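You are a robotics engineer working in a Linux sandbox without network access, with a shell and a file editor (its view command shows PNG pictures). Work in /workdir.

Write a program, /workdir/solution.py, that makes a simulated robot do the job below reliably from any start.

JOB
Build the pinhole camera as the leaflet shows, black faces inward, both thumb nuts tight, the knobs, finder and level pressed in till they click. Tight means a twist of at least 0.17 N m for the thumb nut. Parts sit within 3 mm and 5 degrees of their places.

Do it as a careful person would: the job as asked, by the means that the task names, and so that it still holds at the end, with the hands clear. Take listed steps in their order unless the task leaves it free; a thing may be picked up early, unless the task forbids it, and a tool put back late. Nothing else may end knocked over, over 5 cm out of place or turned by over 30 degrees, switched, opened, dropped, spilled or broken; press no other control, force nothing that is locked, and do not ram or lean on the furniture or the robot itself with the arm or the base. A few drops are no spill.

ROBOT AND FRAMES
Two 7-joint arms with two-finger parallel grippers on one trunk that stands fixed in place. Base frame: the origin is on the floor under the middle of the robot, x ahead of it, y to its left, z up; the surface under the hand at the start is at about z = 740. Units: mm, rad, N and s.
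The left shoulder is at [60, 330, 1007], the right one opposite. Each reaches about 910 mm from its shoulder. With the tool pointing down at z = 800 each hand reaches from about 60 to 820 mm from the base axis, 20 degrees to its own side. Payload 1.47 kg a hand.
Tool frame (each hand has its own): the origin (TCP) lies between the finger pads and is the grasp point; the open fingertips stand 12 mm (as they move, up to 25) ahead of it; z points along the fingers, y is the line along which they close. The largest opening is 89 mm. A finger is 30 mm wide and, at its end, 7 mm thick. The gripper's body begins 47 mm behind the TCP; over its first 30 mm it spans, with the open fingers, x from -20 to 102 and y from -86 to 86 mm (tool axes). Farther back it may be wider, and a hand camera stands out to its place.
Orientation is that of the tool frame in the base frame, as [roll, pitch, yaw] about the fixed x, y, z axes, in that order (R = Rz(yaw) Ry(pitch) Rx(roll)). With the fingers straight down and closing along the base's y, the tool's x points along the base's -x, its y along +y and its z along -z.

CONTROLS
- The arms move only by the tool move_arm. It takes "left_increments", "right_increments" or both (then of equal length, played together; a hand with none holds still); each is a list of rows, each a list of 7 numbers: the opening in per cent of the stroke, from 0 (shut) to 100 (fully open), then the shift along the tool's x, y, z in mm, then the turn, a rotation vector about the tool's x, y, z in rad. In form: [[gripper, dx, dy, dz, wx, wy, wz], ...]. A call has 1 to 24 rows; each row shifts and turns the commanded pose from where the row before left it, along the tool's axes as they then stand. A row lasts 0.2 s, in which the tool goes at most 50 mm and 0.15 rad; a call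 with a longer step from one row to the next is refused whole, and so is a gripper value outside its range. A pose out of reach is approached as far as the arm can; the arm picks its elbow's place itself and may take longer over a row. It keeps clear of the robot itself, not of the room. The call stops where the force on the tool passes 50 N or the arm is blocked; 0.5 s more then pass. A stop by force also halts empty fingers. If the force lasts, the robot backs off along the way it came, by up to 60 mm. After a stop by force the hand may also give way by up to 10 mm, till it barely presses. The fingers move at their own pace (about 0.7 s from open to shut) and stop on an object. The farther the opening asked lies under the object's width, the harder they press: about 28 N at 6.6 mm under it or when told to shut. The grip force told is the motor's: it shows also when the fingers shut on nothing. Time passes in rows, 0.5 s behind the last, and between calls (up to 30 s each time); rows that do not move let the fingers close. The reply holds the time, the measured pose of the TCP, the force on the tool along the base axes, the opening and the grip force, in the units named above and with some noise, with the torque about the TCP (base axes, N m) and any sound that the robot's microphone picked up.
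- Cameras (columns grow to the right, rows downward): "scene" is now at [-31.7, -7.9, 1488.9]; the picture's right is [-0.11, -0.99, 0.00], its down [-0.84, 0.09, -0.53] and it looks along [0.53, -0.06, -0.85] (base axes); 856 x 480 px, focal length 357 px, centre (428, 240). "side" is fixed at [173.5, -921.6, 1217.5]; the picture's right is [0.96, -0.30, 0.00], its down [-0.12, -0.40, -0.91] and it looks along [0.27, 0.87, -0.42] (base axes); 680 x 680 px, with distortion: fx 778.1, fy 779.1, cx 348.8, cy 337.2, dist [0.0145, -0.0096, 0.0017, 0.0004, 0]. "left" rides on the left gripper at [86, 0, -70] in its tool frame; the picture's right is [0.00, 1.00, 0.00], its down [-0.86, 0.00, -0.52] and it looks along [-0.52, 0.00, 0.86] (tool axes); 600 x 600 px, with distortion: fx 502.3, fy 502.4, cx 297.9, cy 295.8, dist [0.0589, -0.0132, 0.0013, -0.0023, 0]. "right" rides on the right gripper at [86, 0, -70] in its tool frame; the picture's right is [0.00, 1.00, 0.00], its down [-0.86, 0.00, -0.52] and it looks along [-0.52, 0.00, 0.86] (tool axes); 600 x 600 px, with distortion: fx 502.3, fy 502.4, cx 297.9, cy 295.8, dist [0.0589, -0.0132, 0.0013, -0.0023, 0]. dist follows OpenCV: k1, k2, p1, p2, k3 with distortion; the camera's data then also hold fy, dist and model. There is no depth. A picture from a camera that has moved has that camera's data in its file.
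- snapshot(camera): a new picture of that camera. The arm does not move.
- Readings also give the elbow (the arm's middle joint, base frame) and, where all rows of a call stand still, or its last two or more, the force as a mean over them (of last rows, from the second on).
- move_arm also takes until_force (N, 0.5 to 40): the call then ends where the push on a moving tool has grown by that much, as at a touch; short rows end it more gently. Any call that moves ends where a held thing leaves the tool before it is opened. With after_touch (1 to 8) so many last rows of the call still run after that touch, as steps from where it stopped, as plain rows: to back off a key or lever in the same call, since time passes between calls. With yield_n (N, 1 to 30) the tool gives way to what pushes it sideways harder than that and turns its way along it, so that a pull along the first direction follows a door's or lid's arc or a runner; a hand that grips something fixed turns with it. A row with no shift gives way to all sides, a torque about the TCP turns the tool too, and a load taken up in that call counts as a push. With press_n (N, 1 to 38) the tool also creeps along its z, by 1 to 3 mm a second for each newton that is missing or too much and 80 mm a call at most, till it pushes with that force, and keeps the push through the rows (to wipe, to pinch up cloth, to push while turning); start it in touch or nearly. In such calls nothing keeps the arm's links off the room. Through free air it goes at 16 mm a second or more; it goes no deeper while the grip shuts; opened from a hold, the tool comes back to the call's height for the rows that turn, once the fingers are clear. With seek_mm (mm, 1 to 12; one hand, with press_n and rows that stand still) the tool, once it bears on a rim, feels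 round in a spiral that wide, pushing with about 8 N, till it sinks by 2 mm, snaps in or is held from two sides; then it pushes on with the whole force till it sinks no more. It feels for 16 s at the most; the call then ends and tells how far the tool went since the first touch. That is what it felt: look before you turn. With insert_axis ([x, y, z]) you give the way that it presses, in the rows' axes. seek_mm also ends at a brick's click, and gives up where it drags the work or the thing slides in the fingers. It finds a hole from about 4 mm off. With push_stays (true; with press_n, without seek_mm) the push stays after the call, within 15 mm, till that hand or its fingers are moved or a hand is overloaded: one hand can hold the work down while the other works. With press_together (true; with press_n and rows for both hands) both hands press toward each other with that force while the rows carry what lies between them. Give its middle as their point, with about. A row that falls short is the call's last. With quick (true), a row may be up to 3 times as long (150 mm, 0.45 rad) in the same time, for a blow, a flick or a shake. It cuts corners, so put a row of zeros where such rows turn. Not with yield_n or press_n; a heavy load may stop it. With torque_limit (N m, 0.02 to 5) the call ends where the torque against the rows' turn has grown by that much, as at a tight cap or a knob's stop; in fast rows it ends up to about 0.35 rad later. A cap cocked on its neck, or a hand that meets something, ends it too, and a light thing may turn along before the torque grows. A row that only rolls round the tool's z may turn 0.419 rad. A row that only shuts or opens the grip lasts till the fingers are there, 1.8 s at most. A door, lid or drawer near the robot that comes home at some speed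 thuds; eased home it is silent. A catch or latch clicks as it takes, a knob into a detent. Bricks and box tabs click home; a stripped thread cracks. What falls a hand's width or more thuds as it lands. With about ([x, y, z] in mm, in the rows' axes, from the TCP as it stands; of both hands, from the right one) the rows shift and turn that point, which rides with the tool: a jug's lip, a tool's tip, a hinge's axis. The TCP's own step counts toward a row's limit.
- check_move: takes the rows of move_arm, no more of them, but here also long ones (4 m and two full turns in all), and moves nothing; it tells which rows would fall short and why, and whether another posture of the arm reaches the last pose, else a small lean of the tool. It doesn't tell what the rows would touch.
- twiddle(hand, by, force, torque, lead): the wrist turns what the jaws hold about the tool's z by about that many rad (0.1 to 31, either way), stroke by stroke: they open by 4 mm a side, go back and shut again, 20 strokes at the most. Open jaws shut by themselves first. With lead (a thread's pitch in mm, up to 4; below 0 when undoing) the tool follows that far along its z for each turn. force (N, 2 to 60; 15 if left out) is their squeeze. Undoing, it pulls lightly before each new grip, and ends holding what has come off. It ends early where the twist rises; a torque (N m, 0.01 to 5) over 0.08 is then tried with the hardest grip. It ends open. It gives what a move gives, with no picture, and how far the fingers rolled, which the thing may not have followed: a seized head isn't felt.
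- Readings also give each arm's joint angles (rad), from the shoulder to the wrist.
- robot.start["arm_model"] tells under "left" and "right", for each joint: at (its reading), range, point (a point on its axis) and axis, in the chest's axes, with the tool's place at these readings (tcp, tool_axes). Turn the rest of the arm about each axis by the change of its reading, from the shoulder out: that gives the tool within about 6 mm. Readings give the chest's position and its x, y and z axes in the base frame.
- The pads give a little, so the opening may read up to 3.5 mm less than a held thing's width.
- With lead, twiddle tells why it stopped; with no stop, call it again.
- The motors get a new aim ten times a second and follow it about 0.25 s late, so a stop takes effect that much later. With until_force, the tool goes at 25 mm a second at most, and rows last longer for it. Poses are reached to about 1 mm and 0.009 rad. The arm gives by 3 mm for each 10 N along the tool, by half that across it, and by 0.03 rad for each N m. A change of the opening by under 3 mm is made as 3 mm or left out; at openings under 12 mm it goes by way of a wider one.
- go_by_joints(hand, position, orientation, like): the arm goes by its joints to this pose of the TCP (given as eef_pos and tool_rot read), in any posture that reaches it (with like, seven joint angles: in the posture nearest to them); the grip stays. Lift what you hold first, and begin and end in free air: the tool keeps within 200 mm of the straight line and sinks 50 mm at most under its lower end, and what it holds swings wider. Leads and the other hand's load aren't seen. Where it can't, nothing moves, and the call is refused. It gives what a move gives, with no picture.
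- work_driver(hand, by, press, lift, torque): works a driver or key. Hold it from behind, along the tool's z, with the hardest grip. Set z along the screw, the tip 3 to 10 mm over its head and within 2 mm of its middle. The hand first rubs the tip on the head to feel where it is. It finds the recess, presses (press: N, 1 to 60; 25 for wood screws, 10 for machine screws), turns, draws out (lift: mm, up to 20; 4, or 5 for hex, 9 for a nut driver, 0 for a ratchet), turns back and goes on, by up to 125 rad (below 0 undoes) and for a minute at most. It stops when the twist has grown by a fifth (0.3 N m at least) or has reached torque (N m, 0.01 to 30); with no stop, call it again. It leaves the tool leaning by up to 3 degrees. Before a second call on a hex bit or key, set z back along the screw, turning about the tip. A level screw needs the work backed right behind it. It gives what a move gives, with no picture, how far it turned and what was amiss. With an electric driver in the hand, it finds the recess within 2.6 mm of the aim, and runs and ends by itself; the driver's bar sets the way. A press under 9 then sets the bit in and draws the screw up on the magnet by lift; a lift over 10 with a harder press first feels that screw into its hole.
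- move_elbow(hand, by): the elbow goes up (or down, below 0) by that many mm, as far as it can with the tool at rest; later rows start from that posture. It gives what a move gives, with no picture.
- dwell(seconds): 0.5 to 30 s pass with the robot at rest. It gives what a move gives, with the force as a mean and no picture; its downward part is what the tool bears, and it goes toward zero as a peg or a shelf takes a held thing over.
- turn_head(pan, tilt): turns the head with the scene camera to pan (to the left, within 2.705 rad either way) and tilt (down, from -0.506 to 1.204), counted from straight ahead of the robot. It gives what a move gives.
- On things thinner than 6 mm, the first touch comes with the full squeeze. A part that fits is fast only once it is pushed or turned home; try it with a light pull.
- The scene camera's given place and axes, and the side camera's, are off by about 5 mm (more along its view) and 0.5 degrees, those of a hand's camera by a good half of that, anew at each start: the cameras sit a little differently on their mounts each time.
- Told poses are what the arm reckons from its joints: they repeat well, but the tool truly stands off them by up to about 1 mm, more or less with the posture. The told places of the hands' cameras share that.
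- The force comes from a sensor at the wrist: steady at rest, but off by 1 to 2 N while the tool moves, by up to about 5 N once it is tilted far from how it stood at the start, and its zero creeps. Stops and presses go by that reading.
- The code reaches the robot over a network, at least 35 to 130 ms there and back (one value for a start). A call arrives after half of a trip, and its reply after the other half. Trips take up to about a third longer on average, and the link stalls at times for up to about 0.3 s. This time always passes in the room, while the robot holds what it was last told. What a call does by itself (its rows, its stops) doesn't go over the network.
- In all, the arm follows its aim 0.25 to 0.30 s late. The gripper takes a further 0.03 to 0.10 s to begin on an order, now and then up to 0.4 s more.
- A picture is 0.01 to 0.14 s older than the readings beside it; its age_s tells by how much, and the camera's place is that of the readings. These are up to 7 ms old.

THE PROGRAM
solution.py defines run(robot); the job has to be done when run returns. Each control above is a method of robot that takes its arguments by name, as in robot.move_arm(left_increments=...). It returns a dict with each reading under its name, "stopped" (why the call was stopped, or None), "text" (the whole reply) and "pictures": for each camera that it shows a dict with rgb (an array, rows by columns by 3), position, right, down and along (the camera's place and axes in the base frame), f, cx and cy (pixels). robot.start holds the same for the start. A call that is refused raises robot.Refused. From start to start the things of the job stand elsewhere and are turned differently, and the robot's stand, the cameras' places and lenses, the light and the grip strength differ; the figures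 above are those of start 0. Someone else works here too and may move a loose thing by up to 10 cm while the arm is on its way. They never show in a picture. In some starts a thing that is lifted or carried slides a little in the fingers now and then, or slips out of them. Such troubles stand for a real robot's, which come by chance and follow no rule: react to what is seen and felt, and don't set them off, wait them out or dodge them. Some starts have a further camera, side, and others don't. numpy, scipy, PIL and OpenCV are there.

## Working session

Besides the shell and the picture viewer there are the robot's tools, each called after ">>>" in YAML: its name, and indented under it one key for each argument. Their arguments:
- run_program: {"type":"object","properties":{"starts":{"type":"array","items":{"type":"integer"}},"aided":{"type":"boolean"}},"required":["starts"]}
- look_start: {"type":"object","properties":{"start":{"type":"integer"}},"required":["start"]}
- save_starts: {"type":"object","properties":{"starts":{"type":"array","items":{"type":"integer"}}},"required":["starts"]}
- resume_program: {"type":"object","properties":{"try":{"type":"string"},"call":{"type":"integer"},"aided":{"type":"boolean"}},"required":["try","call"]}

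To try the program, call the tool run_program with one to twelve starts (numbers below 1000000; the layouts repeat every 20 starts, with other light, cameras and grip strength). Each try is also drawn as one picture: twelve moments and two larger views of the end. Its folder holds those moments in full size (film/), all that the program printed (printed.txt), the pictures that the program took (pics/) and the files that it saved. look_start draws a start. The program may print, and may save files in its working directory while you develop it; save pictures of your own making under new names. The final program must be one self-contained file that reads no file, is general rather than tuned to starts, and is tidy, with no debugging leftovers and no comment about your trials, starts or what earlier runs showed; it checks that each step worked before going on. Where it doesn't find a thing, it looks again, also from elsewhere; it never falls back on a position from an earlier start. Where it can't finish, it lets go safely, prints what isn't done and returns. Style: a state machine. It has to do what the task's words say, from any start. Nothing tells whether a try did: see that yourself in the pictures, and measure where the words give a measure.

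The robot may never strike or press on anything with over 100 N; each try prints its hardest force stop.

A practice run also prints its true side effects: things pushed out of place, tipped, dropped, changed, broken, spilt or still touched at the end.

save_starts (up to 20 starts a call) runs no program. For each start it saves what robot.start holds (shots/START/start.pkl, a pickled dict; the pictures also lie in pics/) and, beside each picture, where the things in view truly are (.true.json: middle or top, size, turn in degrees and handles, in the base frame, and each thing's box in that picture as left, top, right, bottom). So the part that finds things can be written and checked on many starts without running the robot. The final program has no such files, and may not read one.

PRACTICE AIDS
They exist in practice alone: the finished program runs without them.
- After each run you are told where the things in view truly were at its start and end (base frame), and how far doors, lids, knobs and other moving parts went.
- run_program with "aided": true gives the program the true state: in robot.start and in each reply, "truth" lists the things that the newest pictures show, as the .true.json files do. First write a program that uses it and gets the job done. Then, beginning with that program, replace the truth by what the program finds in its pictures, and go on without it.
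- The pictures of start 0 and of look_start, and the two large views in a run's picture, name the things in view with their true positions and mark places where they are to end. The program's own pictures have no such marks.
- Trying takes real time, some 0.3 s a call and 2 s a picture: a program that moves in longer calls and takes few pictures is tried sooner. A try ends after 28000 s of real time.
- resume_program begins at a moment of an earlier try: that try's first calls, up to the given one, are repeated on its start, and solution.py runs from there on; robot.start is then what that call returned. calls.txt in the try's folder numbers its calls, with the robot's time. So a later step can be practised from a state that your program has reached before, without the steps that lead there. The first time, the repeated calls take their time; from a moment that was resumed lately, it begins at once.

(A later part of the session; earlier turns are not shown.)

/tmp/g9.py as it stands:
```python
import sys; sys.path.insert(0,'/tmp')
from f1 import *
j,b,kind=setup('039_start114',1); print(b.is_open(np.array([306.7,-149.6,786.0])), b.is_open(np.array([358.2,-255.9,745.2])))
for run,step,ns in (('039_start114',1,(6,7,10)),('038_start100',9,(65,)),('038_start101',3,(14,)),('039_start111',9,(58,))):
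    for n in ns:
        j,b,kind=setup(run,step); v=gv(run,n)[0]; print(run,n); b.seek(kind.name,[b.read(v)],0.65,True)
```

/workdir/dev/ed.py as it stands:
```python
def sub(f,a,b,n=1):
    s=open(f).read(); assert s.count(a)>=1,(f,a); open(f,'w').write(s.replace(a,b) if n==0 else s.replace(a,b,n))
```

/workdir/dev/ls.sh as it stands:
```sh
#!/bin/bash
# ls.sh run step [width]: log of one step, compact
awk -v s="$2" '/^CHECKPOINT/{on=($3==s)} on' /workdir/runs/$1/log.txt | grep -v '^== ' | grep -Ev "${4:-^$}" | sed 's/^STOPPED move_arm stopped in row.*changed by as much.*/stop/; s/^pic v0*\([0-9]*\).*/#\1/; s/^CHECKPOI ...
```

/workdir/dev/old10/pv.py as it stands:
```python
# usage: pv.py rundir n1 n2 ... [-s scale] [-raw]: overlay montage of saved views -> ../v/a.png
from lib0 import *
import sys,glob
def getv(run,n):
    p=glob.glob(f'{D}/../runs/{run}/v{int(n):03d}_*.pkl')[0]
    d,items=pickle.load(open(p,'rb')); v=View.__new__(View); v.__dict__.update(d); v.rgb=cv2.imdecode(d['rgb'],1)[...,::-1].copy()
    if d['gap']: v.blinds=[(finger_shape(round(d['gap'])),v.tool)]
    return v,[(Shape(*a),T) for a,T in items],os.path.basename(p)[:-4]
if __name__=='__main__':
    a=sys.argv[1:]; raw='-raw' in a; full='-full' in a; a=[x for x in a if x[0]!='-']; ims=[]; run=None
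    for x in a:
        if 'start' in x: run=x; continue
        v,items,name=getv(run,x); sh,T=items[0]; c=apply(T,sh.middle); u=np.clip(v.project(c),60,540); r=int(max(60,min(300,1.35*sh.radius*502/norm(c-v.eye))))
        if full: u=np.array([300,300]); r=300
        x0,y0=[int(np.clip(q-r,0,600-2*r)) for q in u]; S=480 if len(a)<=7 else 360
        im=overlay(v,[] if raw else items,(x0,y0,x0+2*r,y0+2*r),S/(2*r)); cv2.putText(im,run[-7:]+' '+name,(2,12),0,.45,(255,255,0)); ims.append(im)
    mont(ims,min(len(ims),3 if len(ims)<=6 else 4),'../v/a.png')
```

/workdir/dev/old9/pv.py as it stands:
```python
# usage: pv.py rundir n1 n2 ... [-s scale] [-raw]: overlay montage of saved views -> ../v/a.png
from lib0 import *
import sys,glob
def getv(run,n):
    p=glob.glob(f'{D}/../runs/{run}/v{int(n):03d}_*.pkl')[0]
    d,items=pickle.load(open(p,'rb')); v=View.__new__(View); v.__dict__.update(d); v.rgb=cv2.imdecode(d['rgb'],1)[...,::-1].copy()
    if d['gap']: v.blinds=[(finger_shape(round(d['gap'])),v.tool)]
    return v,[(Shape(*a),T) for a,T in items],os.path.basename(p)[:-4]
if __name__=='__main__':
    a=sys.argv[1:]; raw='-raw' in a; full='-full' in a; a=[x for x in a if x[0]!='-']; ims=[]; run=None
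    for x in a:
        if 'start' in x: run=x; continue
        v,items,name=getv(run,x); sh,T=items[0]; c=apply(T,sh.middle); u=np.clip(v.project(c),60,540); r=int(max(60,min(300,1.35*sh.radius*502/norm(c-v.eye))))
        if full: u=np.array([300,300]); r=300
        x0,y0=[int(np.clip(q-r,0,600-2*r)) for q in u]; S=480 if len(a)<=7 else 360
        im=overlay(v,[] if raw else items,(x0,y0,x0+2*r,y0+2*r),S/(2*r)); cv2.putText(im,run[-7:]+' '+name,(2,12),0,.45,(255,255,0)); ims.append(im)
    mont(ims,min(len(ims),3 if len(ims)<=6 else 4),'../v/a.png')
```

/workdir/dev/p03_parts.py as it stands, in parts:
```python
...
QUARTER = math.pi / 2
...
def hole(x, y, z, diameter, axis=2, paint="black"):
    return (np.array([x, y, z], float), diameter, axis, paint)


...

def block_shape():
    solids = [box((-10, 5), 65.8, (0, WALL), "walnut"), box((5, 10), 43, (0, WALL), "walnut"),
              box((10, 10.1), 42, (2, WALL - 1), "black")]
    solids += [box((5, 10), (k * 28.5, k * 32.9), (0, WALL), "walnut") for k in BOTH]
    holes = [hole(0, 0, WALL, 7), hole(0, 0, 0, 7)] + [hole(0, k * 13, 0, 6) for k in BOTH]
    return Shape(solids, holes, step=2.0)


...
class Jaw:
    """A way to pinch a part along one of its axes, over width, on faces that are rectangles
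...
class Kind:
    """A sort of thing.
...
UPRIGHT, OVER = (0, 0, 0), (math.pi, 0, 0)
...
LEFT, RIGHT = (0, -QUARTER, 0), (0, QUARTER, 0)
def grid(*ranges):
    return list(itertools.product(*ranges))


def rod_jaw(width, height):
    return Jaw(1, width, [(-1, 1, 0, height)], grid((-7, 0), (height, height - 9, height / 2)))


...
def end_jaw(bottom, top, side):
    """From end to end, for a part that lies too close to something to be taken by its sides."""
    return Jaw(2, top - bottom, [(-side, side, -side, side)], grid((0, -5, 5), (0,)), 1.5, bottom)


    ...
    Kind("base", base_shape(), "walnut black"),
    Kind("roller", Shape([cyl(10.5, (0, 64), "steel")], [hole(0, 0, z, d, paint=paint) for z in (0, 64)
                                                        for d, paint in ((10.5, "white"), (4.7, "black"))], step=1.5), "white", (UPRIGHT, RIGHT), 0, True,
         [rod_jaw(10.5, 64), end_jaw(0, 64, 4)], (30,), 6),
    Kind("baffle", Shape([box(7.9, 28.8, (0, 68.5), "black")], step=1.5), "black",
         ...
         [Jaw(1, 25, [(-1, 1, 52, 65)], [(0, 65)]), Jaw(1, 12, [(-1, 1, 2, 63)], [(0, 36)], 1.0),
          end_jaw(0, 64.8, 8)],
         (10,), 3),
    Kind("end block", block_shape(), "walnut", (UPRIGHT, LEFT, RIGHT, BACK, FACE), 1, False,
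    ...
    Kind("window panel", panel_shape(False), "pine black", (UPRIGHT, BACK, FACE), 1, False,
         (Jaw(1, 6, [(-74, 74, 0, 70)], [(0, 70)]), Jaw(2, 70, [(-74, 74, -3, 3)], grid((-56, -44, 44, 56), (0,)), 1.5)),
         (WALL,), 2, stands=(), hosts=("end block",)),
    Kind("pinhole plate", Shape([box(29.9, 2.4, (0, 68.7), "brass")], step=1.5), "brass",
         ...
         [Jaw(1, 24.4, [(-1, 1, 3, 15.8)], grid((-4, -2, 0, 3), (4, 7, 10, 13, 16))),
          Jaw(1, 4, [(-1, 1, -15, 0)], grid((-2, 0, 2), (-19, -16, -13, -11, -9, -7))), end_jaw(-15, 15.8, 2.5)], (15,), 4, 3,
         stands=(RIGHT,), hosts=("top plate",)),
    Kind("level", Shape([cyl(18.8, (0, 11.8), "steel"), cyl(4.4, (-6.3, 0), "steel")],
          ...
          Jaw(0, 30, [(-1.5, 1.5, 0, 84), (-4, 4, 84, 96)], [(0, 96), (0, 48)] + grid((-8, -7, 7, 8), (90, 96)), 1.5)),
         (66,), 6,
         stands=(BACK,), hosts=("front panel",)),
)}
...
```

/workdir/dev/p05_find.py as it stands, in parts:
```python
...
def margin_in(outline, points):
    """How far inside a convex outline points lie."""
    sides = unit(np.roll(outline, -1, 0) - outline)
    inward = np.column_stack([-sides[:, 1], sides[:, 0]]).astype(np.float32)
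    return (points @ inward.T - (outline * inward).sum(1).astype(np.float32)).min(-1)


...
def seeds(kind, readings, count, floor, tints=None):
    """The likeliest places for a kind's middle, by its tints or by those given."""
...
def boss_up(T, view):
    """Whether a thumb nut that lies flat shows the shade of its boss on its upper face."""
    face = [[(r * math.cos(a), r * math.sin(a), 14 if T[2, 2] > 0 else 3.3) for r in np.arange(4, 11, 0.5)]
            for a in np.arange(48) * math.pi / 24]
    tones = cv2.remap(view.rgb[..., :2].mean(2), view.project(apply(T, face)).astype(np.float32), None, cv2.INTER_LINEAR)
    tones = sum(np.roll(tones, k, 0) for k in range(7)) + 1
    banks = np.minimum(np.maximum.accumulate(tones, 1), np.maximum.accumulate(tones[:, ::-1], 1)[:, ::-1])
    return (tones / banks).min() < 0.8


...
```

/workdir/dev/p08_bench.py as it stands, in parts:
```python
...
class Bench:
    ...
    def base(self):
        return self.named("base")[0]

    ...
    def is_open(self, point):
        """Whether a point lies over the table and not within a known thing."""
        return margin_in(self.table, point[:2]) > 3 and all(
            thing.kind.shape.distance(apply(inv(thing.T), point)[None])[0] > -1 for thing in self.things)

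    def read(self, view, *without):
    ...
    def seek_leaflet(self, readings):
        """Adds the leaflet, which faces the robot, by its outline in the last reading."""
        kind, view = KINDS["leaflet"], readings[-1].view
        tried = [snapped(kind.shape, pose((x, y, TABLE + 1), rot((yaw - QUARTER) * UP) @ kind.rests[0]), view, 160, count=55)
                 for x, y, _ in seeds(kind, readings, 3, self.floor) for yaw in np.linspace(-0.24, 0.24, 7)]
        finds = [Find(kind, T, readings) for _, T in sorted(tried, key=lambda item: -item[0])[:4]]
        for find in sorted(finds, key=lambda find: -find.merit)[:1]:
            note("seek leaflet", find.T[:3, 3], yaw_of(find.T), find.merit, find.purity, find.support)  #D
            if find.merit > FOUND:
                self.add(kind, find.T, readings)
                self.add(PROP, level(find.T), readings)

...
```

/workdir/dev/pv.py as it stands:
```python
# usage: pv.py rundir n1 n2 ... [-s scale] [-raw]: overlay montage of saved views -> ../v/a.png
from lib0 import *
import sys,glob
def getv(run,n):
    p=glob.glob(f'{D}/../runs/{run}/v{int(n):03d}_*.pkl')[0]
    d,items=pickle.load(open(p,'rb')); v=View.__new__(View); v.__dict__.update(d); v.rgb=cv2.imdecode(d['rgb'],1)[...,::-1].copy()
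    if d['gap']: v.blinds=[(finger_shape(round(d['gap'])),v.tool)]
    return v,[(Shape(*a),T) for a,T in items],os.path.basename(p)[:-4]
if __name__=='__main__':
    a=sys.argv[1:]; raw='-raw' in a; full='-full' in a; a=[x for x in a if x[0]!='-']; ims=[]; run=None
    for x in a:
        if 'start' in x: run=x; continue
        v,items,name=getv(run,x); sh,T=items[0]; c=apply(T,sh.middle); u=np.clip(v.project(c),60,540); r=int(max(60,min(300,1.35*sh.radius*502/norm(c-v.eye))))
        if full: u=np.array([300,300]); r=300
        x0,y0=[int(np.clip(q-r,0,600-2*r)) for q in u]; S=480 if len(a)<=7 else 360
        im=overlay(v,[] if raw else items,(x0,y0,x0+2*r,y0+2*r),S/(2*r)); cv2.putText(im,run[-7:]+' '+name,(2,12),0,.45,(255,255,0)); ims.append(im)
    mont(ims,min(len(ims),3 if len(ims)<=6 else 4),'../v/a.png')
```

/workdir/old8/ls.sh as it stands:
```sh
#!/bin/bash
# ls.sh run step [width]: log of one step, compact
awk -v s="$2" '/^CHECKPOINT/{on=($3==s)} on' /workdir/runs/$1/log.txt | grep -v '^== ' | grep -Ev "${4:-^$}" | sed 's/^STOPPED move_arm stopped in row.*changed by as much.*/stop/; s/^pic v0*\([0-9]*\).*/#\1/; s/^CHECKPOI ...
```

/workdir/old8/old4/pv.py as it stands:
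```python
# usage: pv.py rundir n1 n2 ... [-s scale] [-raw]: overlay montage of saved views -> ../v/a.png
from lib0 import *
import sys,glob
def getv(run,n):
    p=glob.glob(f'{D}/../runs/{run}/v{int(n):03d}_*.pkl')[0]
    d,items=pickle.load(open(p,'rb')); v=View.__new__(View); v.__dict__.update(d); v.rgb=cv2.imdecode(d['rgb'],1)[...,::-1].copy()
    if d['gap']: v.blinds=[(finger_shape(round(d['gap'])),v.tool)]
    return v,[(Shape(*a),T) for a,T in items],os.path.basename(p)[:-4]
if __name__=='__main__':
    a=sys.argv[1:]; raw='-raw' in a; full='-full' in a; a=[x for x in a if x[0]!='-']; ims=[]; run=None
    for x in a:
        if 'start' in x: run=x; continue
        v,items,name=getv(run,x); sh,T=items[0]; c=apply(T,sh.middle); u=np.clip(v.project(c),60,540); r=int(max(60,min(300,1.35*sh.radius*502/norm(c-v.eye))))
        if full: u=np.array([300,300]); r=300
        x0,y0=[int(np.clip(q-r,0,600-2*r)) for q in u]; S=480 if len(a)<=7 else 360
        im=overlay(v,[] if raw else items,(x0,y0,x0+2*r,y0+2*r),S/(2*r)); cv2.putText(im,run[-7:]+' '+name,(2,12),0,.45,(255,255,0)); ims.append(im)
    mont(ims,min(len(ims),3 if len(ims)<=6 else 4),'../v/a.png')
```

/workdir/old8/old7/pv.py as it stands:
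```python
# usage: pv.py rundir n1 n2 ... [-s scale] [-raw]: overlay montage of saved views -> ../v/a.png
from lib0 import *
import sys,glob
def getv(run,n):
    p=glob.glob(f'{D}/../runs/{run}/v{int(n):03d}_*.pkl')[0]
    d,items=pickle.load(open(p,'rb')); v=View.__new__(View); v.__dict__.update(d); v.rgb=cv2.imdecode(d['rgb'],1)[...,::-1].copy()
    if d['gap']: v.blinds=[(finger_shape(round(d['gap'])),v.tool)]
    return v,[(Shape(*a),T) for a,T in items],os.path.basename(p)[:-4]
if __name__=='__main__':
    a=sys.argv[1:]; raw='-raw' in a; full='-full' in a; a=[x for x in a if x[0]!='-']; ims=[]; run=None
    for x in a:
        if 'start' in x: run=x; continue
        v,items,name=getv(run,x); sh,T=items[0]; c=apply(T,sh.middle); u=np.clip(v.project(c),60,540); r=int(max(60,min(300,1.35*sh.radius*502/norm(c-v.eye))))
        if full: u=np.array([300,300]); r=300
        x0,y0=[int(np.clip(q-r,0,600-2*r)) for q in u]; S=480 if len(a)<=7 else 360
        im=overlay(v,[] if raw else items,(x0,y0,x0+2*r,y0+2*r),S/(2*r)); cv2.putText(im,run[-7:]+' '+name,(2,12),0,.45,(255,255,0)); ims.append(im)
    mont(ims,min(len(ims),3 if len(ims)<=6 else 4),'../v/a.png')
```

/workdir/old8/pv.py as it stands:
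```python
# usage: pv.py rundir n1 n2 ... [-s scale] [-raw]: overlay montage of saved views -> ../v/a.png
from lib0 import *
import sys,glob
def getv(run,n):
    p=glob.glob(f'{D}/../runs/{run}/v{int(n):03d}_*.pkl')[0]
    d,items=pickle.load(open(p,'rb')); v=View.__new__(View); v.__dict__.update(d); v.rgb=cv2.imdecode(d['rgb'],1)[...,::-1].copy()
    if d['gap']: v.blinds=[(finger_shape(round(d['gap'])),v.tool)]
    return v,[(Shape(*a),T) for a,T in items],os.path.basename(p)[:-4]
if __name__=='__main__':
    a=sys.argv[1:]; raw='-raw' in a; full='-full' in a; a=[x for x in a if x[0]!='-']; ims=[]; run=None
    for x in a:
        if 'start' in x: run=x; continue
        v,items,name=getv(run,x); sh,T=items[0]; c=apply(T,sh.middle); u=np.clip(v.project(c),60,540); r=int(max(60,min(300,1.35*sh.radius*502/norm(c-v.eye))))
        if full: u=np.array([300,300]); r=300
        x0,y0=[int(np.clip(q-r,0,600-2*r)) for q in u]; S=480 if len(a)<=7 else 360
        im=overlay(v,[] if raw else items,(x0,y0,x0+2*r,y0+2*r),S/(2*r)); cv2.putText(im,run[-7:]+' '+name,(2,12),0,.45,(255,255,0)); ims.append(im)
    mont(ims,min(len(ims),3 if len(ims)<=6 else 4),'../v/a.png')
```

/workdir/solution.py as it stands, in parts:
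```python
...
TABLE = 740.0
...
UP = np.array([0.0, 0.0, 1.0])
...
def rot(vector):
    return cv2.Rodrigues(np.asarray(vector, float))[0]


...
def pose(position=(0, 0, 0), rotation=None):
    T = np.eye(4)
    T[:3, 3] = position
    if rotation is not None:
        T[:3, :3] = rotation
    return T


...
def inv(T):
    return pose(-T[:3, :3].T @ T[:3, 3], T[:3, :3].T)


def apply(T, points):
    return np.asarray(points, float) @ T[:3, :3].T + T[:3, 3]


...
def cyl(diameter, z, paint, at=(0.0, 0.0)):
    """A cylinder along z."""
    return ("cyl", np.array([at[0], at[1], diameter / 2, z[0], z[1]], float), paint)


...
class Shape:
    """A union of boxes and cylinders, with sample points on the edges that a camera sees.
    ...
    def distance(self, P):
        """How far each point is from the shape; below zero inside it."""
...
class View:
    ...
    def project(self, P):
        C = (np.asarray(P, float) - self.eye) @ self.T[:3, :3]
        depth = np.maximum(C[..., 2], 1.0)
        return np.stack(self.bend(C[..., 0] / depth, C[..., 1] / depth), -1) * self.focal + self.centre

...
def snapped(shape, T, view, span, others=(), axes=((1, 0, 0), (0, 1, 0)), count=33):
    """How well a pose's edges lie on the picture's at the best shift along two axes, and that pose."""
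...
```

```bash
cd /workdir/dev; export OMP_NUM_THREADS=1; python - <<'E'
from ed import sub
sub('p08_bench.py','''        """Whether a point lies over the table and not within a known thing."""
        return margin_in(self.table, point[:2]) > 3 and all(
            thing.kind.shape.distance(apply(inv(thing.T), point)[None])[0] > -1 for thing in self.things)
''','''        """Whether a point lies over the table and not within what is built already."""
        shape, T = self.base.solid
        return margin_in(self.table, point[:2]) > 3 and shape.distance(apply(inv(T), point)[None])[0] > -1
''')
sub('p08_bench.py','''        tried = [snapped(kind.shape, pose((x, y, TABLE + 1), rot((yaw - QUARTER) * UP) @ kind.rests[0]), view, 160, count=55)
                 for x, y, _ in seeds(kind, readings, 3, self.floor) for yaw in np.linspace(-0.24, 0.24, 7)]
''','''        starts = [pose((x, y, TABLE + 1), rot((yaw - QUARTER) * UP) @ kind.rests[0])
                  for x, y, _ in seeds(kind, readings, 3, self.floor) for yaw in np.linspace(-0.24, 0.24, 7)]
        tried = [snapped(kind.shape, T, view, 160, count=55) for T in starts]
''')
sub('p05_find.py','''    tones = cv2.remap(view.rgb[..., :2].mean(2), view.project(apply(T, face)).astype(np.float32), None, cv2.INTER_LINEAR)
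''','''    pixels = view.project(apply(T, face)).astype(np.float32)
    tones = cv2.remap(view.rgb[..., :2].mean(2), pixels, None, cv2.INTER_LINEAR)
''')
sub('p03_parts.py','''    Kind("roller", Shape([cyl(10.5, (0, 64), "steel")], [hole(0, 0, z, d, paint=paint) for z in (0, 64)
                                                        for d, paint in ((10.5, "white"), (4.7, "black"))], step=1.5), "white", (UPRIGHT, RIGHT), 0, True,
         [rod_jaw(10.5, 64), end_jaw(0, 64, 4)], (30,), 6),''','''    Kind("roller", roller_shape(), "white", (UPRIGHT, RIGHT), 0, True,
         [rod_jaw(10.5, 64), end_jaw(0, 64, 4)], (30,), 6),''')
sub('p03_parts.py','''def block_shape():''','''def roller_shape():
    ends = [hole(0, 0, z, d, paint=paint) for z in (0, 64) for d, paint in ((10.5, "white"), (4.7, "black"))]
    return Shape([cyl(10.5, (0, 64), "steel")], ends, step=1.5)


def block_shape():''')
sub('p03_parts.py','''         (Jaw(1, 6, [(-74, 74, 0, 70)], [(0, 70)]), Jaw(2, 70,''','''         (Jaw(1, 6, [(-74, 74, 0, 70)], [(0, 70)]),
          Jaw(2, 70,''')
sub('p03_parts.py','''grid((-2, 0, 2), (-19, -16, -13, -11, -9, -7))), end_jaw(-15, 15.8, 2.5)], (15,), 4, 3,
         stands''','''grid((-2, 0, 2), (-19, -16, -13, -11, -9, -7))), end_jaw(-15, 15.8, 2.5)],
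         (15,), 4, 3, stands''')
sub('p03_parts.py','''         (66,), 6,
         stands''','''         (66,), 6, stands''')
sub('p03_parts.py','''end_jaw(0, 64.8, 8)],
         (10,), 3),''','''end_jaw(0, 64.8, 8)], (10,), 3),''')
E
python build.py final; awk 'length>120{print FILENAME":"FNR": "length}' /workdir/solution.py; python build.py;  python /tmp/g9.py; python d1.py 24 | cut -c1-250; python /tmp/s8.py 039_start113 -q | cut -c1-700;  python build.py "STRESS={115:[9,12,16],116:[10,14,17],117:[0,13,18],118:[2,15,16],119:[8,11,17],120:[4,9,14],121:[6,10,12],122:[5,16,18]}"
```

```text
2960 lines
3088 lines
False True
039_start114 6
seek roller [309.3 -136.3 790.9] 0.89 0.89 0.49 0.60
039_start114 7
seek roller [358.2 -265.1 745.3] -0.00 1.48 0.75 0.95
039_start114 10
seek roller [331.6 -299.3 751.4] 0.15 1.21 0.81 0.67
038_start100 65
seek window panel [534.0 98.2 783.1] 0.95 1.40 0.91 0.69
038_start101 14
seek baffle [462.2 193.8 768.2] -0.52 1.45 0.90 0.75
039_start111 58
seek window panel [614.0 305.9 787.0] 0.66 1.51 0.93 0.78
24 10s cl[(832, 344, 26), (838, -498, 42)] |tray 1.41 (0.92) |rack 1.61 |base 1.54 (0.57) |front p 1.27 (0.40) |end blo 1.54 1.33 |film ro 1.38 |finder 0.81 (0.44) |level 1.00 (0.42) |thumb n 1.37!214/49 1.35 |knob 1.60 1.30 (0.62) []
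039_start113 |roll r1.5/0-0 |roll r1.5/0-0 |baff l2.4/0-0 |baff l2.4/0-0 |film r2.2/15-15 |spoo r4.1/15-15e1 |end  l2.1/0-0 |end  r1.9/0-0 |fron Sl12.9/30-60 r1.5/0-0 |wind l2.1/0-0 |pinh r4.9/15-15e16 |top  r2.9/0-0e8 |thum r2.5/0-0 |thum r2.8/0-0 |knob r4.7/30-30e4 |knob r8.5/30-60e4(6s) |leve r3.2/0-0(7s) |find r1.9/0-0 |shut l3.0/0-0e2
3090 lines
```

>>> run_program:
  starts: [115,116,117,118,119,120,121,122]

```text
start 115: the program ran to its end; ended at 642 s after 459 calls; force stops 0; side effects: none; picture: runs/040_start115/film.png
truly, at the start (base frame, mm): camera base middle [506.0, -61.0, 790.0], turned 103.0 degrees; end block middle [381.0, -125.0, 775.0], turned 83.0 degrees; light baffle middle [413.0, 342.0, 778.0], turned 1.0 degrees; film roller middle [430.0, -360.0, 790.0], turned -90.0 degrees; end block middle [319.0, -30.0, 775.0], turned 172.0 degrees; light baffle middle [415.0, 262.0, 778.0], turned 1.0 degrees; film roller middle [430.0, -420.0, 790.0], turned -90.0 degrees; film roll middle [608.0, -28.0, 772.0], turned -130.0 degrees; empty spool middle [418.0, 152.0, 794.0], turned -89.0 degrees; front panel middle [770.0, 214.0, 749.0], turned -95.0 degrees; window panel middle [569.0, 300.0, 779.0], turned -89.0 degrees; pinhole plate middle [497.0, 154.0, 778.0], turned -89.0 degrees; sliding shutter middle [572.0, 155.0, 792.0], turned -89.0 degrees; top plate middle [572.0, -325.0, 772.0], turned -90.0 degrees; thumb nut middle [635.0, -111.0, 747.0], turned -122.0 degrees; thumb nut middle [368.0, -370.0, 747.0], turned -31.0 degrees
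truly, at the end (base frame, mm): camera base middle [506.0, -62.0, 790.0], turned 103.0 degrees; end block middle [524.0, -140.0, 789.0], turned -77.0 degrees; light baffle middle [506.0, -31.0, 788.0], turned 103.0 degrees; film roller middle [498.0, -96.0, 786.0], turned -70.0 degrees; end block middle [489.0, 17.0, 789.0], turned 103.0 degrees; light baffle middle [520.0, -91.0, 788.0], turned 103.0 degrees; film roller middle [484.0, -36.0, 786.0], turned -67.0 degrees; film roll middle [518.0, -114.0, 786.0], turned 115.0 degrees; empty spool middle [494.0, -10.0, 786.0], turned -91.0 degrees; front panel middle [531.0, -56.0, 789.0], turned 103.0 degrees; window panel middle [555.0, 243.0, 765.0], turned -105.0 degrees; pinhole plate middle [497.0, 154.0, 778.0], turned -89.0 degrees; sliding shutter middle [575.0, 155.0, 792.0], turned -89.0 degrees; top plate middle [572.0, -325.0, 772.0], turned -90.0 degrees; thumb nut middle [635.0, -111.0, 747.0], turned -122.0 degrees; thumb nut middle [368.0, -370.0, 747.0], turned -31.0 degrees
carry: dropped on purpose
shove: no way to take the window panel
search: no window panel is found
inspect: the window panel isn't where it was seen
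search: no window panel is found
Not done: window panel, pinhole plate, top plate, thumb nut, thumb nut, knob, knob, level, finder, shutter

start 116: the program ran to its end; ended at 601 s after 433 calls; force stops 0; side effects: none; picture: runs/040_start116/film.png
truly, at the start (base frame, mm): camera base middle [527.0, -121.0, 790.0], turned -100.0 degrees; end block middle [732.0, 171.0, 775.0], turned 102.0 degrees; light baffle middle [451.0, 337.0, 778.0], turned -7.0 degrees; film roller middle [480.0, -410.0, 790.0], turned -90.0 degrees; end block middle [752.0, -393.0, 775.0], turned -123.0 degrees; light baffle middle [441.0, 258.0, 778.0], turned -7.0 degrees; film roller middle [480.0, -470.0, 790.0], turned -90.0 degrees; film roll middle [471.0, 28.0, 772.0], turned 36.0 degrees; empty spool middle [428.0, 148.0, 794.0], turned -97.0 degrees; front panel middle [630.0, 45.0, 775.0], turned -179.0 degrees; window panel middle [599.0, 274.0, 779.0], turned -97.0 degrees; pinhole plate middle [507.0, 139.0, 778.0], turned -97.0 degrees; sliding shutter middle [581.0, 130.0, 792.0], turned -97.0 degrees; top plate middle [622.0, -375.0, 772.0], turned -90.0 degrees; thumb nut middle [403.0, -301.0, 747.0], turned 36.0 degrees; thumb nut middle [351.0, -170.0, 747.0], turned 97.0 degrees
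truly, at the end (base frame, mm): camera base middle [528.0, -121.0, 790.0], turned -100.0 degrees; end block middle [543.0, -42.0, 789.0], turned 80.0 degrees; light baffle middle [516.0, -150.0, 788.0], turned -100.0 degrees; film roller middle [549.0, -93.0, 786.0], turned -72.0 degrees; end block middle [514.0, -200.0, 789.0], turned -100.0 degrees; light baffle middle [527.0, -89.0, 788.0], turned -100.0 degrees; film roller middle [538.0, -154.0, 786.0], turned -38.0 degrees; film roll middle [537.0, -68.0, 786.0], turned 98.0 degrees; empty spool middle [519.0, -172.0, 786.0], turned -101.0 degrees; front panel middle [504.0, -116.0, 789.0], turned -100.0 degrees; window panel middle [553.0, -126.0, 789.0], turned 80.0 degrees; pinhole plate middle [501.0, -51.0, 774.0], turned -100.0 degrees; sliding shutter middle [581.0, 130.0, 792.0], turned -97.0 degrees; top plate middle [622.0, -375.0, 772.0], turned -90.0 degrees; thumb nut middle [403.0, -301.0, 747.0], turned 36.0 degrees; thumb nut middle [351.0, -170.0, 747.0], turned 97.0 degrees
carry: dropped on purpose
inspect: the pinhole plate isn't where it was seen
shove: no way to take the pinhole plate
shove: no way to take the pinhole plate
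shove: no way to take the pinhole plate
shove: no way to take the pinhole plate
Not done: pinhole plate, top plate, thumb nut, thumb nut, knob, knob, level, finder, shutter

start 117: the program ran to its end; ended at 124 s after 76 calls; force stops 0; side effects: none; picture: runs/040_start117/film.png
truly, at the start (base frame, mm): camera base middle [333.0, -130.0, 790.0], turned 18.0 degrees; end block middle [274.0, 163.0, 775.0], turned -33.0 degrees; light baffle middle [412.0, 297.0, 778.0], turned 14.0 degrees; film roller middle [391.0, -450.0, 790.0], turned -89.0 degrees; end block middle [554.0, -130.0, 775.0], turned 126.0 degrees; light baffle middle [431.0, 220.0, 778.0], turned 14.0 degrees; film roller middle [391.0, -510.0, 790.0], turned -89.0 degrees; film roll middle [500.0, 10.0, 772.0], turned 31.0 degrees; empty spool middle [458.0, 113.0, 794.0], turned -76.0 degrees; front panel middle [302.0, 21.0, 749.0], turned -71.0 degrees; window panel middle [574.0, 291.0, 779.0], turned -76.0 degrees; pinhole plate middle [535.0, 132.0, 778.0], turned -76.0 degrees; sliding shutter middle [607.0, 150.0, 792.0], turned -76.0 degrees; top plate middle [532.0, -414.0, 772.0], turned -89.0 degrees; thumb nut middle [437.0, 25.0, 747.0], turned -121.0 degrees; thumb nut middle [345.0, -427.0, 747.0], turned 1.0 degrees
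truly, at the end (base frame, mm): camera base middle [333.0, -130.0, 790.0], turned 18.0 degrees; end block middle [274.0, 163.0, 775.0], turned -33.0 degrees; light baffle middle [412.0, 297.0, 778.0], turned 14.0 degrees; film roller middle [324.0, -309.0, 745.0], turned 148.0 degrees; end block middle [554.0, -130.0, 775.0], turned 126.0 degrees; light baffle middle [431.0, 220.0, 778.0], turned 14.0 degrees; film roller middle [391.0, -510.0, 790.0], turned -89.0 degrees; film roll middle [500.0, 10.0, 772.0], turned 31.0 degrees; empty spool middle [458.0, 113.0, 794.0], turned -76.0 degrees; front panel middle [302.0, 21.0, 749.0], turned -71.0 degrees; window panel middle [574.0, 291.0, 779.0], turned -76.0 degrees; pinhole plate middle [535.0, 132.0, 778.0], turned -76.0 degrees; sliding shutter middle [607.0, 150.0, 792.0], turned -76.0 degrees; top plate middle [532.0, -414.0, 772.0], turned -89.0 degrees; thumb nut middle [437.0, 25.0, 747.0], turned -121.0 degrees; thumb nut middle [345.0, -427.0, 747.0], turned 1.0 degrees
carry: dropped on purpose
CRASH

start 118: the program ran to its end; ended at 1959 s after 1150 calls; force stops 0; side effects: none; picture: runs/040_start118/film.png
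truly, at the start (base frame, mm): camera base middle [476.0, -67.0, 790.0], turned 10.0 degrees; end block middle [729.0, -317.0, 775.0], turned 2.0 degrees; light baffle middle [493.0, 284.0, 778.0], turned 2.0 degrees; film roller middle [442.0, -317.0, 790.0], turned -96.0 degrees; end block middle [649.0, -125.0, 775.0], turned -90.0 degrees; light baffle middle [496.0, 204.0, 778.0], turned 2.0 degrees; film roller middle [436.0, -377.0, 790.0], turned -96.0 degrees; film roll middle [349.0, -110.0, 772.0], turned -167.0 degrees; empty spool middle [501.0, 94.0, 794.0], turned -88.0 degrees; front panel middle [515.0, 385.0, 775.0], turned 10.0 degrees; window panel middle [650.0, 245.0, 779.0], turned -88.0 degrees; pinhole plate middle [580.0, 97.0, 778.0], turned -88.0 degrees; sliding shutter middle [654.0, 100.0, 792.0], turned -88.0 degrees; top plate middle [587.0, -297.0, 772.0], turned -96.0 degrees; thumb nut middle [652.0, -186.0, 747.0], turned 72.0 degrees; thumb nut middle [610.0, 12.0, 747.0], turned 156.0 degrees
truly, at the end (base frame, mm): camera base middle [476.0, -69.0, 790.0], turned 6.0 degrees; end block middle [555.0, -61.0, 789.0], turned 6.0 degrees; light baffle middle [507.0, -72.0, 788.0], turned 6.0 degrees; film roller middle [444.0, -56.0, 786.0], turned -73.0 degrees; end block middle [396.0, -78.0, 789.0], turned -174.0 degrees; light baffle middle [446.0, -79.0, 788.0], turned 6.0 degrees; film roller middle [505.0, -50.0, 786.0], turned -54.0 degrees; film roll middle [423.0, -75.0, 786.0], turned 175.0 degrees; empty spool middle [529.0, -64.0, 787.0], turned -112.0 degrees; front panel middle [478.0, -94.0, 789.0], turned 6.0 degrees; window panel middle [473.0, -44.0, 789.0], turned -174.0 degrees; pinhole plate middle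 [477.0, -89.0, 788.0], turned 6.0 degrees; sliding shutter middle [654.0, 100.0, 792.0], turned -88.0 degrees; top plate middle [476.0, -69.0, 828.0], turned 6.0 degrees; thumb nut middle [556.0, -60.0, 839.0], turned -143.0 degrees; thumb nut middle [397.0, -78.0, 839.0], turned -62.0 degrees
carry: dropped on purpose
unjam: the baffle sticks 14.2 mm over its seat
carry: dropped on purpose
carry: the part has slipped out of the fingers
carry: dropped on purpose
inspect: the level isn't where it was seen
search: no level is found
search: no level is found
search: no level is found
search: no level is found
search: no level is found
search: no level is found
shove: no way to take the level
Not done: level, finder, shutter

start 119: the program ran to its end; ended at 1669 s after 902 calls; force stops 0; side effects: none; picture: runs/040_start119/film.png
truly, at the start (base frame, mm): camera base middle [470.0, 20.0, 790.0], turned -1.0 degrees; end block middle [364.0, 221.0, 775.0], turned -114.0 degrees; light baffle middle [454.0, 477.0, 778.0], turned 1.0 degrees; film roller middle [430.0, -260.0, 790.0], turned -90.0 degrees; end block middle [324.0, -131.0, 775.0], turned -139.0 degrees; light baffle middle [455.0, 397.0, 778.0], turned 1.0 degrees; film roller middle [430.0, -320.0, 790.0], turned -90.0 degrees; film roll middle [336.0, 388.0, 772.0], turned 150.0 degrees; empty spool middle [457.0, 287.0, 794.0], turned -89.0 degrees; front panel middle [534.0, 433.0, 779.0], turned -89.0 degrees; window panel middle [609.0, 434.0, 779.0], turned -89.0 degrees; pinhole plate middle [536.0, 288.0, 778.0], turned -89.0 degrees; sliding shutter middle [610.0, 289.0, 792.0], turned -89.0 degrees; top plate middle [572.0, -225.0, 772.0], turned -90.0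 degrees; thumb nut middle [347.0, 37.0, 747.0], turned -91.0 degrees; thumb nut middle [548.0, -349.0, 765.0], turned 92.0 degrees
truly, at the end (base frame, mm): camera base middle [467.0, 21.0, 790.0], turned -3.0 degrees; end block middle [547.0, 16.0, 789.0], turned -2.0 degrees; light baffle middle [498.0, 13.0, 788.0], turned -4.0 degrees; film roller middle [437.0, 38.0, 786.0], turned -82.0 degrees; end block middle [387.0, 25.0, 789.0], turned 177.0 degrees; light baffle middle [436.0, 16.0, 788.0], turned 177.0 degrees; film roller middle [499.0, 35.0, 786.0], turned -101.0 degrees; film roll middle [415.0, 24.0, 786.0], turned -112.0 degrees; empty spool middle [520.0, 18.0, 786.0], turned -112.0 degrees; front panel middle [466.0, -4.0, 789.0], turned -3.0 degrees; window panel middle [468.0, 45.0, 789.0], turned 177.0 degrees; pinhole plate middle [465.0, 1.0, 788.0], turned -3.0 degrees; sliding shutter middle [465.0, -9.0, 802.0], turned -3.0 degrees; top plate middle [467.0, 21.0, 828.0], turned -3.0 degrees; thumb nut middle [387.0, 26.0, 839.0], turned -133.0 degrees; thumb nut middle [547.0, 16.0, 839.0], turned -20.0 degrees
carry: the part has slipped out of the fingers
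carry: dropped on purpose
grip: the part has slipped out of the fingers
carry: dropped on purpose
carry: dropped on purpose
The camera is built.

start 120: the program ran to its end; ended at 388 s after 198 calls; force stops 0; side effects: none; picture: runs/040_start120/film.png
truly, at the start (base frame, mm): camera base middle [430.0, -100.0, 790.0], turned -90.0 degrees; end block middle [330.0, -160.0, 775.0], turned 109.0 degrees; light baffle middle [441.0, 315.0, 778.0], turned -13.0 degrees; film roller middle [356.0, -448.0, 790.0], turned -91.0 degrees; end block middle [587.0, -80.0, 775.0], turned 77.0 degrees; light baffle middle [424.0, 237.0, 778.0], turned -13.0 degrees; film roller middle [354.0, -508.0, 790.0], turned -91.0 degrees; film roll middle [256.0, 193.0, 772.0], turned -66.0 degrees; empty spool middle [399.0, 130.0, 794.0], turned -103.0 degrees; front panel middle [509.0, 254.0, 779.0], turned -103.0 degrees; window panel middle [583.0, 237.0, 779.0], turned -103.0 degrees; pinhole plate middle [476.0, 112.0, 778.0], turned -103.0 degrees; sliding shutter middle [549.0, 96.0, 792.0], turned -103.0 degrees; top plate middle [498.0, -416.0, 772.0], turned -91.0 degrees; thumb nut middle [501.0, 12.0, 747.0], turned -26.0 degrees; thumb nut middle [351.0, -80.0, 747.0], turned 151.0 degrees
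truly, at the end (base frame, mm): camera base middle [430.0, -100.0, 790.0], turned -90.0 degrees; end block middle [330.0, -160.0, 775.0], turned 109.0 degrees; light baffle middle [441.0, 315.0, 778.0], turned -13.0 degrees; film roller middle [446.0, -69.0, 786.0], turned -60.0 degrees; end block middle [587.0, -80.0, 775.0], turned 77.0 degrees; light baffle middle [424.0, 237.0, 778.0], turned -13.0 degrees; film roller middle [369.0, -339.0, 763.0], turned -89.0 degrees; film roll middle [256.0, 193.0, 772.0], turned -66.0 degrees; empty spool middle [399.0, 130.0, 794.0], turned -103.0 degrees; front panel middle [509.0, 254.0, 779.0], turned -103.0 degrees; window panel middle [583.0, 237.0, 779.0], turned -103.0 degrees; pinhole plate middle [476.0, 112.0, 778.0], turned -103.0 degrees; sliding shutter middle [549.0, 96.0, 792.0], turned -103.0 degrees; top plate middle [498.0, -416.0, 772.0], turned -91.0 degrees; thumb nut middle [501.0, 12.0, 747.0], turned -26.0 degrees; thumb nut middle [351.0, -80.0, 747.0], turned 151.0 degrees
carry: the part has slipped out of the fingers
inspect: the roller isn't where it was seen
shove: no way to take the roller
shove: no way to take the roller
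inspect: the roller isn't where it was seen
inspect: the roller isn't where it was seen
shove: no way to take the roller
Not done: roller, baffle, baffle, film roll, spool, end block, end block, front panel, window panel, pinhole plate, top plate, thumb nut, thumb nut, knob, knob, level, finder, shutter

start 121: the program ran to its end; ended at 1959 s after 1137 calls; force stops 0; side effects: none; picture: runs/040_start121/film.png
truly, at the start (base frame, mm): camera base middle [464.0, 74.0, 790.0], turned 88.0 degrees; end block middle [281.0, 109.0, 775.0], turned 99.0 degrees; light baffle middle [438.0, 445.0, 778.0], turned -2.0 degrees; film roller middle [380.0, -210.0, 790.0], turned -90.0 degrees; end block middle [278.0, -223.0, 775.0], turned 6.0 degrees; light baffle middle [435.0, 365.0, 778.0], turned -2.0 degrees; film roller middle [380.0, -270.0, 790.0], turned -90.0 degrees; film roll middle [351.0, 39.0, 772.0], turned -140.0 degrees; empty spool middle [431.0, 255.0, 794.0], turned -92.0 degrees; front panel middle [303.0, 314.0, 749.0], turned 96.0 degrees; window panel middle [591.0, 395.0, 779.0], turned -92.0 degrees; pinhole plate middle [511.0, 252.0, 778.0], turned -92.0 degrees; sliding shutter middle [585.0, 250.0, 792.0], turned -92.0 degrees; top plate middle [522.0, -175.0, 772.0], turned -90.0 degrees; thumb nut middle [481.0, -316.0, 747.0], turned 118.0 degrees; thumb nut middle [261.0, -130.0, 747.0], turned -52.0 degrees
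truly, at the end (base frame, mm): camera base middle [463.0, 75.0, 790.0], turned 86.0 degrees; end block middle [457.0, -5.0, 789.0], turned -95.0 degrees; light baffle middle [471.0, 106.0, 788.0], turned -94.0 degrees; film roller middle [445.0, 46.0, 786.0], turned -108.0 degrees; end block middle [468.0, 156.0, 789.0], turned 86.0 degrees; light baffle middle [467.0, 44.0, 788.0], turned -94.0 degrees; film roller middle [449.0, 108.0, 786.0], turned -45.0 degrees; film roll middle [459.0, 23.0, 786.0], turned -35.0 degrees; empty spool middle [466.0, 128.0, 786.0], turned -75.0 degrees; front panel middle [487.0, 73.0, 789.0], turned 86.0 degrees; window panel middle [438.0, 78.0, 789.0], turned -94.0 degrees; pinhole plate middle [482.0, 74.0, 788.0], turned -94.0 degrees; sliding shutter middle [493.0, 73.0, 802.0], turned -94.0 degrees; top plate middle [462.0, 75.0, 828.0], turned 86.0 degrees; thumb nut middle [468.0, 155.0, 839.0], turned -72.0 degrees; thumb nut middle [458.0, -5.0, 839.0], turned 73.0 degrees
carry: dropped on purpose
inspect: the end block isn't where it was seen
carry: dropped on purpose
grip: the grip missed
make_plan: no way to take the pinhole plate
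inspect: the thumb nut isn't where it was seen
carry: dropped on purpose
carry: no way to carry the thumb nut
The camera is built.

start 122: the program ran to its end; ended at 1877 s after 1053 calls; force stops 0; side effects: none; picture: runs/040_start122/film.png
truly, at the start (base frame, mm): camera base middle [437.0, 84.0, 790.0], turned -153.0 degrees; end block middle [725.0, -74.0, 775.0], turned 167.0 degrees; light baffle middle [550.0, 519.0, 778.0], turned -1.0 degrees; film roller middle [497.0, -214.0, 790.0], turned -86.0 degrees; end block middle [635.0, 226.0, 775.0], turned 54.0 degrees; light baffle middle [549.0, 439.0, 778.0], turned -1.0 degrees; film roller middle [502.0, -274.0, 790.0], turned -86.0 degrees; film roll middle [521.0, 221.0, 772.0], turned 90.0 degrees; empty spool middle [548.0, 329.0, 794.0], turned -91.0 degrees; front panel middle [427.0, 539.0, 749.0], turned 69.0 degrees; window panel middle [704.0, 472.0, 779.0], turned -91.0 degrees; pinhole plate middle [627.0, 328.0, 778.0], turned -91.0 degrees; sliding shutter middle [702.0, 327.0, 792.0], turned -91.0 degrees; top plate middle [636.0, -168.0, 772.0], turned -86.0 degrees; thumb nut middle [362.0, -168.0, 747.0], turned -101.0 degrees; thumb nut middle [345.0, -49.0, 747.0], turned -77.0 degrees
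truly, at the end (base frame, mm): camera base middle [440.0, 82.0, 790.0], turned -154.0 degrees; end block middle [368.0, 47.0, 789.0], turned -153.0 degrees; light baffle middle [409.0, 74.0, 788.0], turned 26.0 degrees; film roller middle [474.0, 82.0, 786.0], turned -48.0 degrees; end block middle [512.0, 118.0, 789.0], turned 26.0 degrees; light baffle middle [464.0, 102.0, 788.0], turned 26.0 degrees; film roller middle [419.0, 54.0, 786.0], turned -48.0 degrees; film roll middle [487.0, 106.0, 786.0], turned 148.0 degrees; empty spool middle [392.0, 59.0, 787.0], turned -86.0 degrees; front panel middle [429.0, 105.0, 789.0], turned -154.0 degrees; window panel middle [451.0, 60.0, 789.0], turned 26.0 degrees; pinhole plate middle [431.0, 101.0, 788.0], turned -154.0 degrees; sliding shutter middle [427.0, 110.0, 802.0], turned -153.0 degrees; top plate middle [440.0, 83.0, 828.0], turned -154.0 degrees; thumb nut middle [368.0, 47.0, 839.0], turned -9.0 degrees; thumb nut middle [511.0, 118.0, 839.0], turned 69.0 degrees
carry: dropped on purpose
grip: the part has slipped out of the fingers
grip: the grip missed
grip: the fingers met something
carry: dropped on purpose
inspect: the level isn't where it was seen
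carry: dropped on purpose
The camera is built.
```

```bash
cd /workdir/dev; grep -A14 CRASH ../runs/040_start117/log.txt | cut -c1-160 | tail -12; grep -h -A3 '^shoved' ../runs/040_start1*/log.txt | grep -E '^(shoved|inspect)' | cut -c1-150; X='^(load|loose|base|lead|host|pic v..._(sight|verify)|stop|STOPPED move_arm.*changed)'; ./ls.sh 040_start120 1 120 "$X"
```

```text
                            ~~~~~~~^^^^^^^^^^^^
  File "solution.py", line 2472, in run
    state = state()
  File "solution.py", line 2594, in shove
    for arm, tool, stroke in itertools.islice(shoves(thing, self.bench, arms, dragging), 6 * thing.sure):
                             ~~~~~~~~~~~~~~~~^^^^^^^^^^^^^^^^^^^^^^^^^^^^^^^^^^^^^^^^^^^^^^^^^^^^^^^^^^^
  File "solution.py", line 2062, in shoves
    back, top = points[np.abs(points[:, 1]) < 14, 0].min() - 4, points[:, 2].max()
                ~~~~~~~~~~~~~~~~~~~~~~~~~~~~~~~~~~~~~~~~^^
    return umr_minimum(a, axis, None, out, keepdims, initial, where)
ValueError: zero-size array to reduction operation minimum which has no identity
shoved left -1.50 -1.77 0.00 [24.7 24.7 0.0] [6.4 7.0 0.0] [0.7 1.3 2.9]
shoved left 1 1.07 0.00 [9.1 33.8 0.0] [9.3 33.4 0.0] [0.4 -0.3 -0.3]
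shoved left -1.50 -1.43 0.00 [0.0 35.0 0.0] [1.1 26.0 0.0] [-0.7 -0.5 3.6]
inspect baffle moved [2.9 -3.6 0.0] 0.26 zz -0.00 merit 1.81 0.98 0.83 -0.84
shoved left -1.50 -1.98 0.00 [35.0 0.0 0.0] [6.6 -0.6 0.0] [0.4 -0.6 3.6]
inspect knob moved [-1.9 0.4 -2.9] 32.66 zz 0.50 merit 1.45 0.88 0.56 -0.83
shoved left -1.50 -1.24 0.00 [35.0 0.0 0.0] [34.4 0.0 -0.0] [-0.2 -0.1 0.2]
shoved right -1.50 -4.50 0.00 [35.0 0.0 0.0] [34.7 0.1 0.0] [-0.3 -0.1 0.4]
shoved right -1.50 -1.02 0.00 [-9.1 -33.8 0.0] [-8.8 -33.5 0.0] [0.2 0.6 3.2]
inspect finder moved [4.4 9.0 0.0] 0.27 zz 0.00 merit 1.60 0.83 0.76 -0.81
shoved left -1.50 -1.55 0.00 [35.0 0.0 0.0] [35.0 -0.5 0.0] [-0.6 -0.6 3.9]
inspect end block moved [2.3 0.3 -0.0] 0.09 zz 0.00 merit 1.72 0.95 0.77 -1.78
shoved left -1.50 -0.83 0.00 [0.0 35.0 0.0] [0.6 5.8 0.0] [1.0 -0.6 3.1]
inspect pinhole plate moved [0.8 -0.1 0.0] 0.10 zz 0.00 merit 1.73 0.95 0.77 -0.92
shoved left 1 8.37 0.00 [-9.1 33.8 0.0] [0.0 0.0 -0.0] [0.6 -0.2 1.1]
inspect pinhole plate moved [-0.8 -0.1 -0.0] 0.50 zz 0.03 merit 1.74 0.94 0.80 -0.88
shoved left -1.50 -1.98 0.00 [-9.1 33.8 0.0] [-8.4 33.8 0.0] [1.1 -0.8 3.0]
shoved left 1 0.97 0.00 [30.3 17.5 0.0] [30.6 16.7 0.0] [-0.6 -0.7 2.9]
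shoved left -1.50 -1.92 0.00 [33.8 9.1 0.0] [19.6 4.7 0.0] [-0.6 -0.4 3.4]
shoved right -1.50 -1.23 0.00 [-33.8 9.1 0.0] [-0.3 0.4 0.0] [-0.7 -0.4 3.8]
inspect thumb nut moved [1.2 0.7 -0.0] 7.14 zz -1.00 merit 1.51 0.79 0.72 -0.89
shoved left -1.50 -0.43 0.00 [35.0 0.0 0.0] [35.6 -0.1 0.0] [0.9 0.3 2.5]
inspect spool moved [3.3 0.1 -19.9] 91.35 zz -0.00 merit 1.57 0.99 0.59 -1.05
shoved left -1.50 0.77 31.52 [-24.7 24.7 0.0] [-24.8 24.9 -0.0] [-0.6 0.2 0.1]
inspect level NOT FOUND [15.9 -18.0 0.0] 99.46 zz -0.00 merit 0.52 0.30 0.34 -0.20
shoved left -1.50 -1.73 0.00 [35.0 0.0 0.0] [33.9 -0.6 0.0] [-0.9 0.6 3.0]
inspect shutter moved [0.9 0.3 -0.0] 0.23 zz 0.00 merit 1.73 0.95 0.79 -0.82
CK step 1 roller call 67|plan roller  right 1.50 tip [0.0 0.0 43.0] tilts 0.00 0.00 gap 26.50 early 0.00|approach roller moved [-0.7 1.7 0.0] 2.81 zz 1.00 merit 1.58 0.98 0.59 -2.56|#5|gap 10.50 10.50 [-0.2 -0.1 -0.3]|STOPPED move_arm stopped in row 9 (right hand): the held thing left the tool; the commanded pose is now the measured one|SOUND heard thud|TROUBLE carry the part has slipped out of the fingers|seek roller [308.3 -128.7 745.2] 0.00 1.48 0.79 0.93|#6|leaning 0.05 0.25 (21.30 0.68)|inspect roller NOT FOUND [20.7 -18.6 1.0] 38.93 zz 0.05 merit 0.35 0.11 0.25 -0.58|#7|leaning 0.05 0.19 (60.75 2.89)|inspect roller NOT FOUND [23.8 -8.6 22.7] 166.19 zz -0.81 merit -0.04 -0.03 0.19 -0.06|#8|TROUBLE inspect the roller isn't where it was seen|seek roller [331.8 -156.6 745.2] 0.00 1.22 0.48 0.74|#9|inspect roller moved [-2.9 3.7 0.0] 11.52 zz -0.00 merit 0.10 -0.70 0.80 -0.55|#10|leaning 0.50 1.00 (65.16 3.13)|inspect roller moved [9.2 -4.6 34.9] 175.52 zz -0.75 merit 0.73 -0.25 1.00 -0.36|#11|inspect end block moved [-1.5 1.5 -0.0] 0.27 zz 1.00 merit 1.78 0.89 0.90 -0.99|#12|leaning 0.64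 0.64 (0.21 0.03)|inspect finder moved [-2.4 -3.7 -7.0] 161.87 zz 0.00 merit 1.36 0.72 0.64 -1.11|#13|leaning 0.62 0.63 (0.35 0.02)|told apart (-9.18 1.54) 0.15 630.46|inspect finder moved [-2.2 -3.7 -7.1] 161.74 zz 0.00 merit 1.43 0.81 0.62 -0.83|#14|inspect thumb nut moved [-1.2 1.3 -0.0] 1.46 zz 1.00 merit 1.58 0.76 0.82 -1.05|#15|leaning 0.69 0.76 (2.54 0.03)|inspect knob moved [-0.9 1.7 0.0] 1.93 zz -0.00 merit 1.63 0.94 0.69 -0.96|#16|TROUBLE shove no way to take the roller|#17|#18|#19|#20|#21|seek roller [537.0 335.6 748.9] 0.00 1.49 0.95 0.95|#22|inspect roller moved [-1.6 0.4 0.0] 0.09 zz 0.00 merit 1.17 0.94 0.90 0.73|#23|leaning 0.45 0.72 (2.01 0.00)|inspect roller moved [-0.2 0.4 -2.0] 0.13 zz 0.00 merit 0.09 -0.52 0.72 -0.22|#24|TROUBLE shove no way to take the roller|#25|#26|#27|seek roller [389.7 149.2 788.6] -0.94 1.42 0.99 0.63|#28|leaning 0.28 0.98 (79.65 1.55)|inspect roller moved [-13.4 15.3 -40.7] 85.70 zz 0.11 merit 1.50 0.76 0.98 0.01|#29|leaning 0.17 0.22 (1.59 0.07)|inspect roller NOT FOUND [-0.6 -4.6 0.0] 13.10 zz -0.94 merit 0.88 0.70 0.17 -1.85|#30|TROUBLE inspect the roller isn't where it was seen|seek roller [392.4 140.2 784.8] -0.97 1.29 0.99 0.85|#31|leaning 0.30 0.53 (69.63 1.92)|inspect roller NOT FOUND [-16.1 -9.9 -34.8] 107.88 zz 0.03 merit 1.36 0.91 0.53 -0.26|#32|leaning 0.26 0.52 (84.32 1.58)|inspect roller NOT FOUND [-22.4 -3.4 -39.1] 89.01 zz 0.01 merit 0.49 0.20 0.52 -0.03|#33|TROUBLE inspect the roller isn't where it was seen|#34|seek roller [377.8 161.7 745.3] -0.00 1.19 0.92 0.97|#35|inspect roller moved [1.9 -2.7 0.0] 0.10 zz -0.00 merit 0.27 -0.56 0.83 -0.51|#36|leaning 0.54 0.79 (2.13 0.01)|inspect roller moved [2.5 -2.3 -1.8] 0.33 zz 0.01 merit 0.03 -0.76 0.79 -0.66|#37|TROUBLE shove no way to take the roller|
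```

```bash
cd /workdir/dev; python pv.py 040_start120 6 7 8 9 10 17 18 19 20 21 22 28 -full
```

```text
(no output)
```

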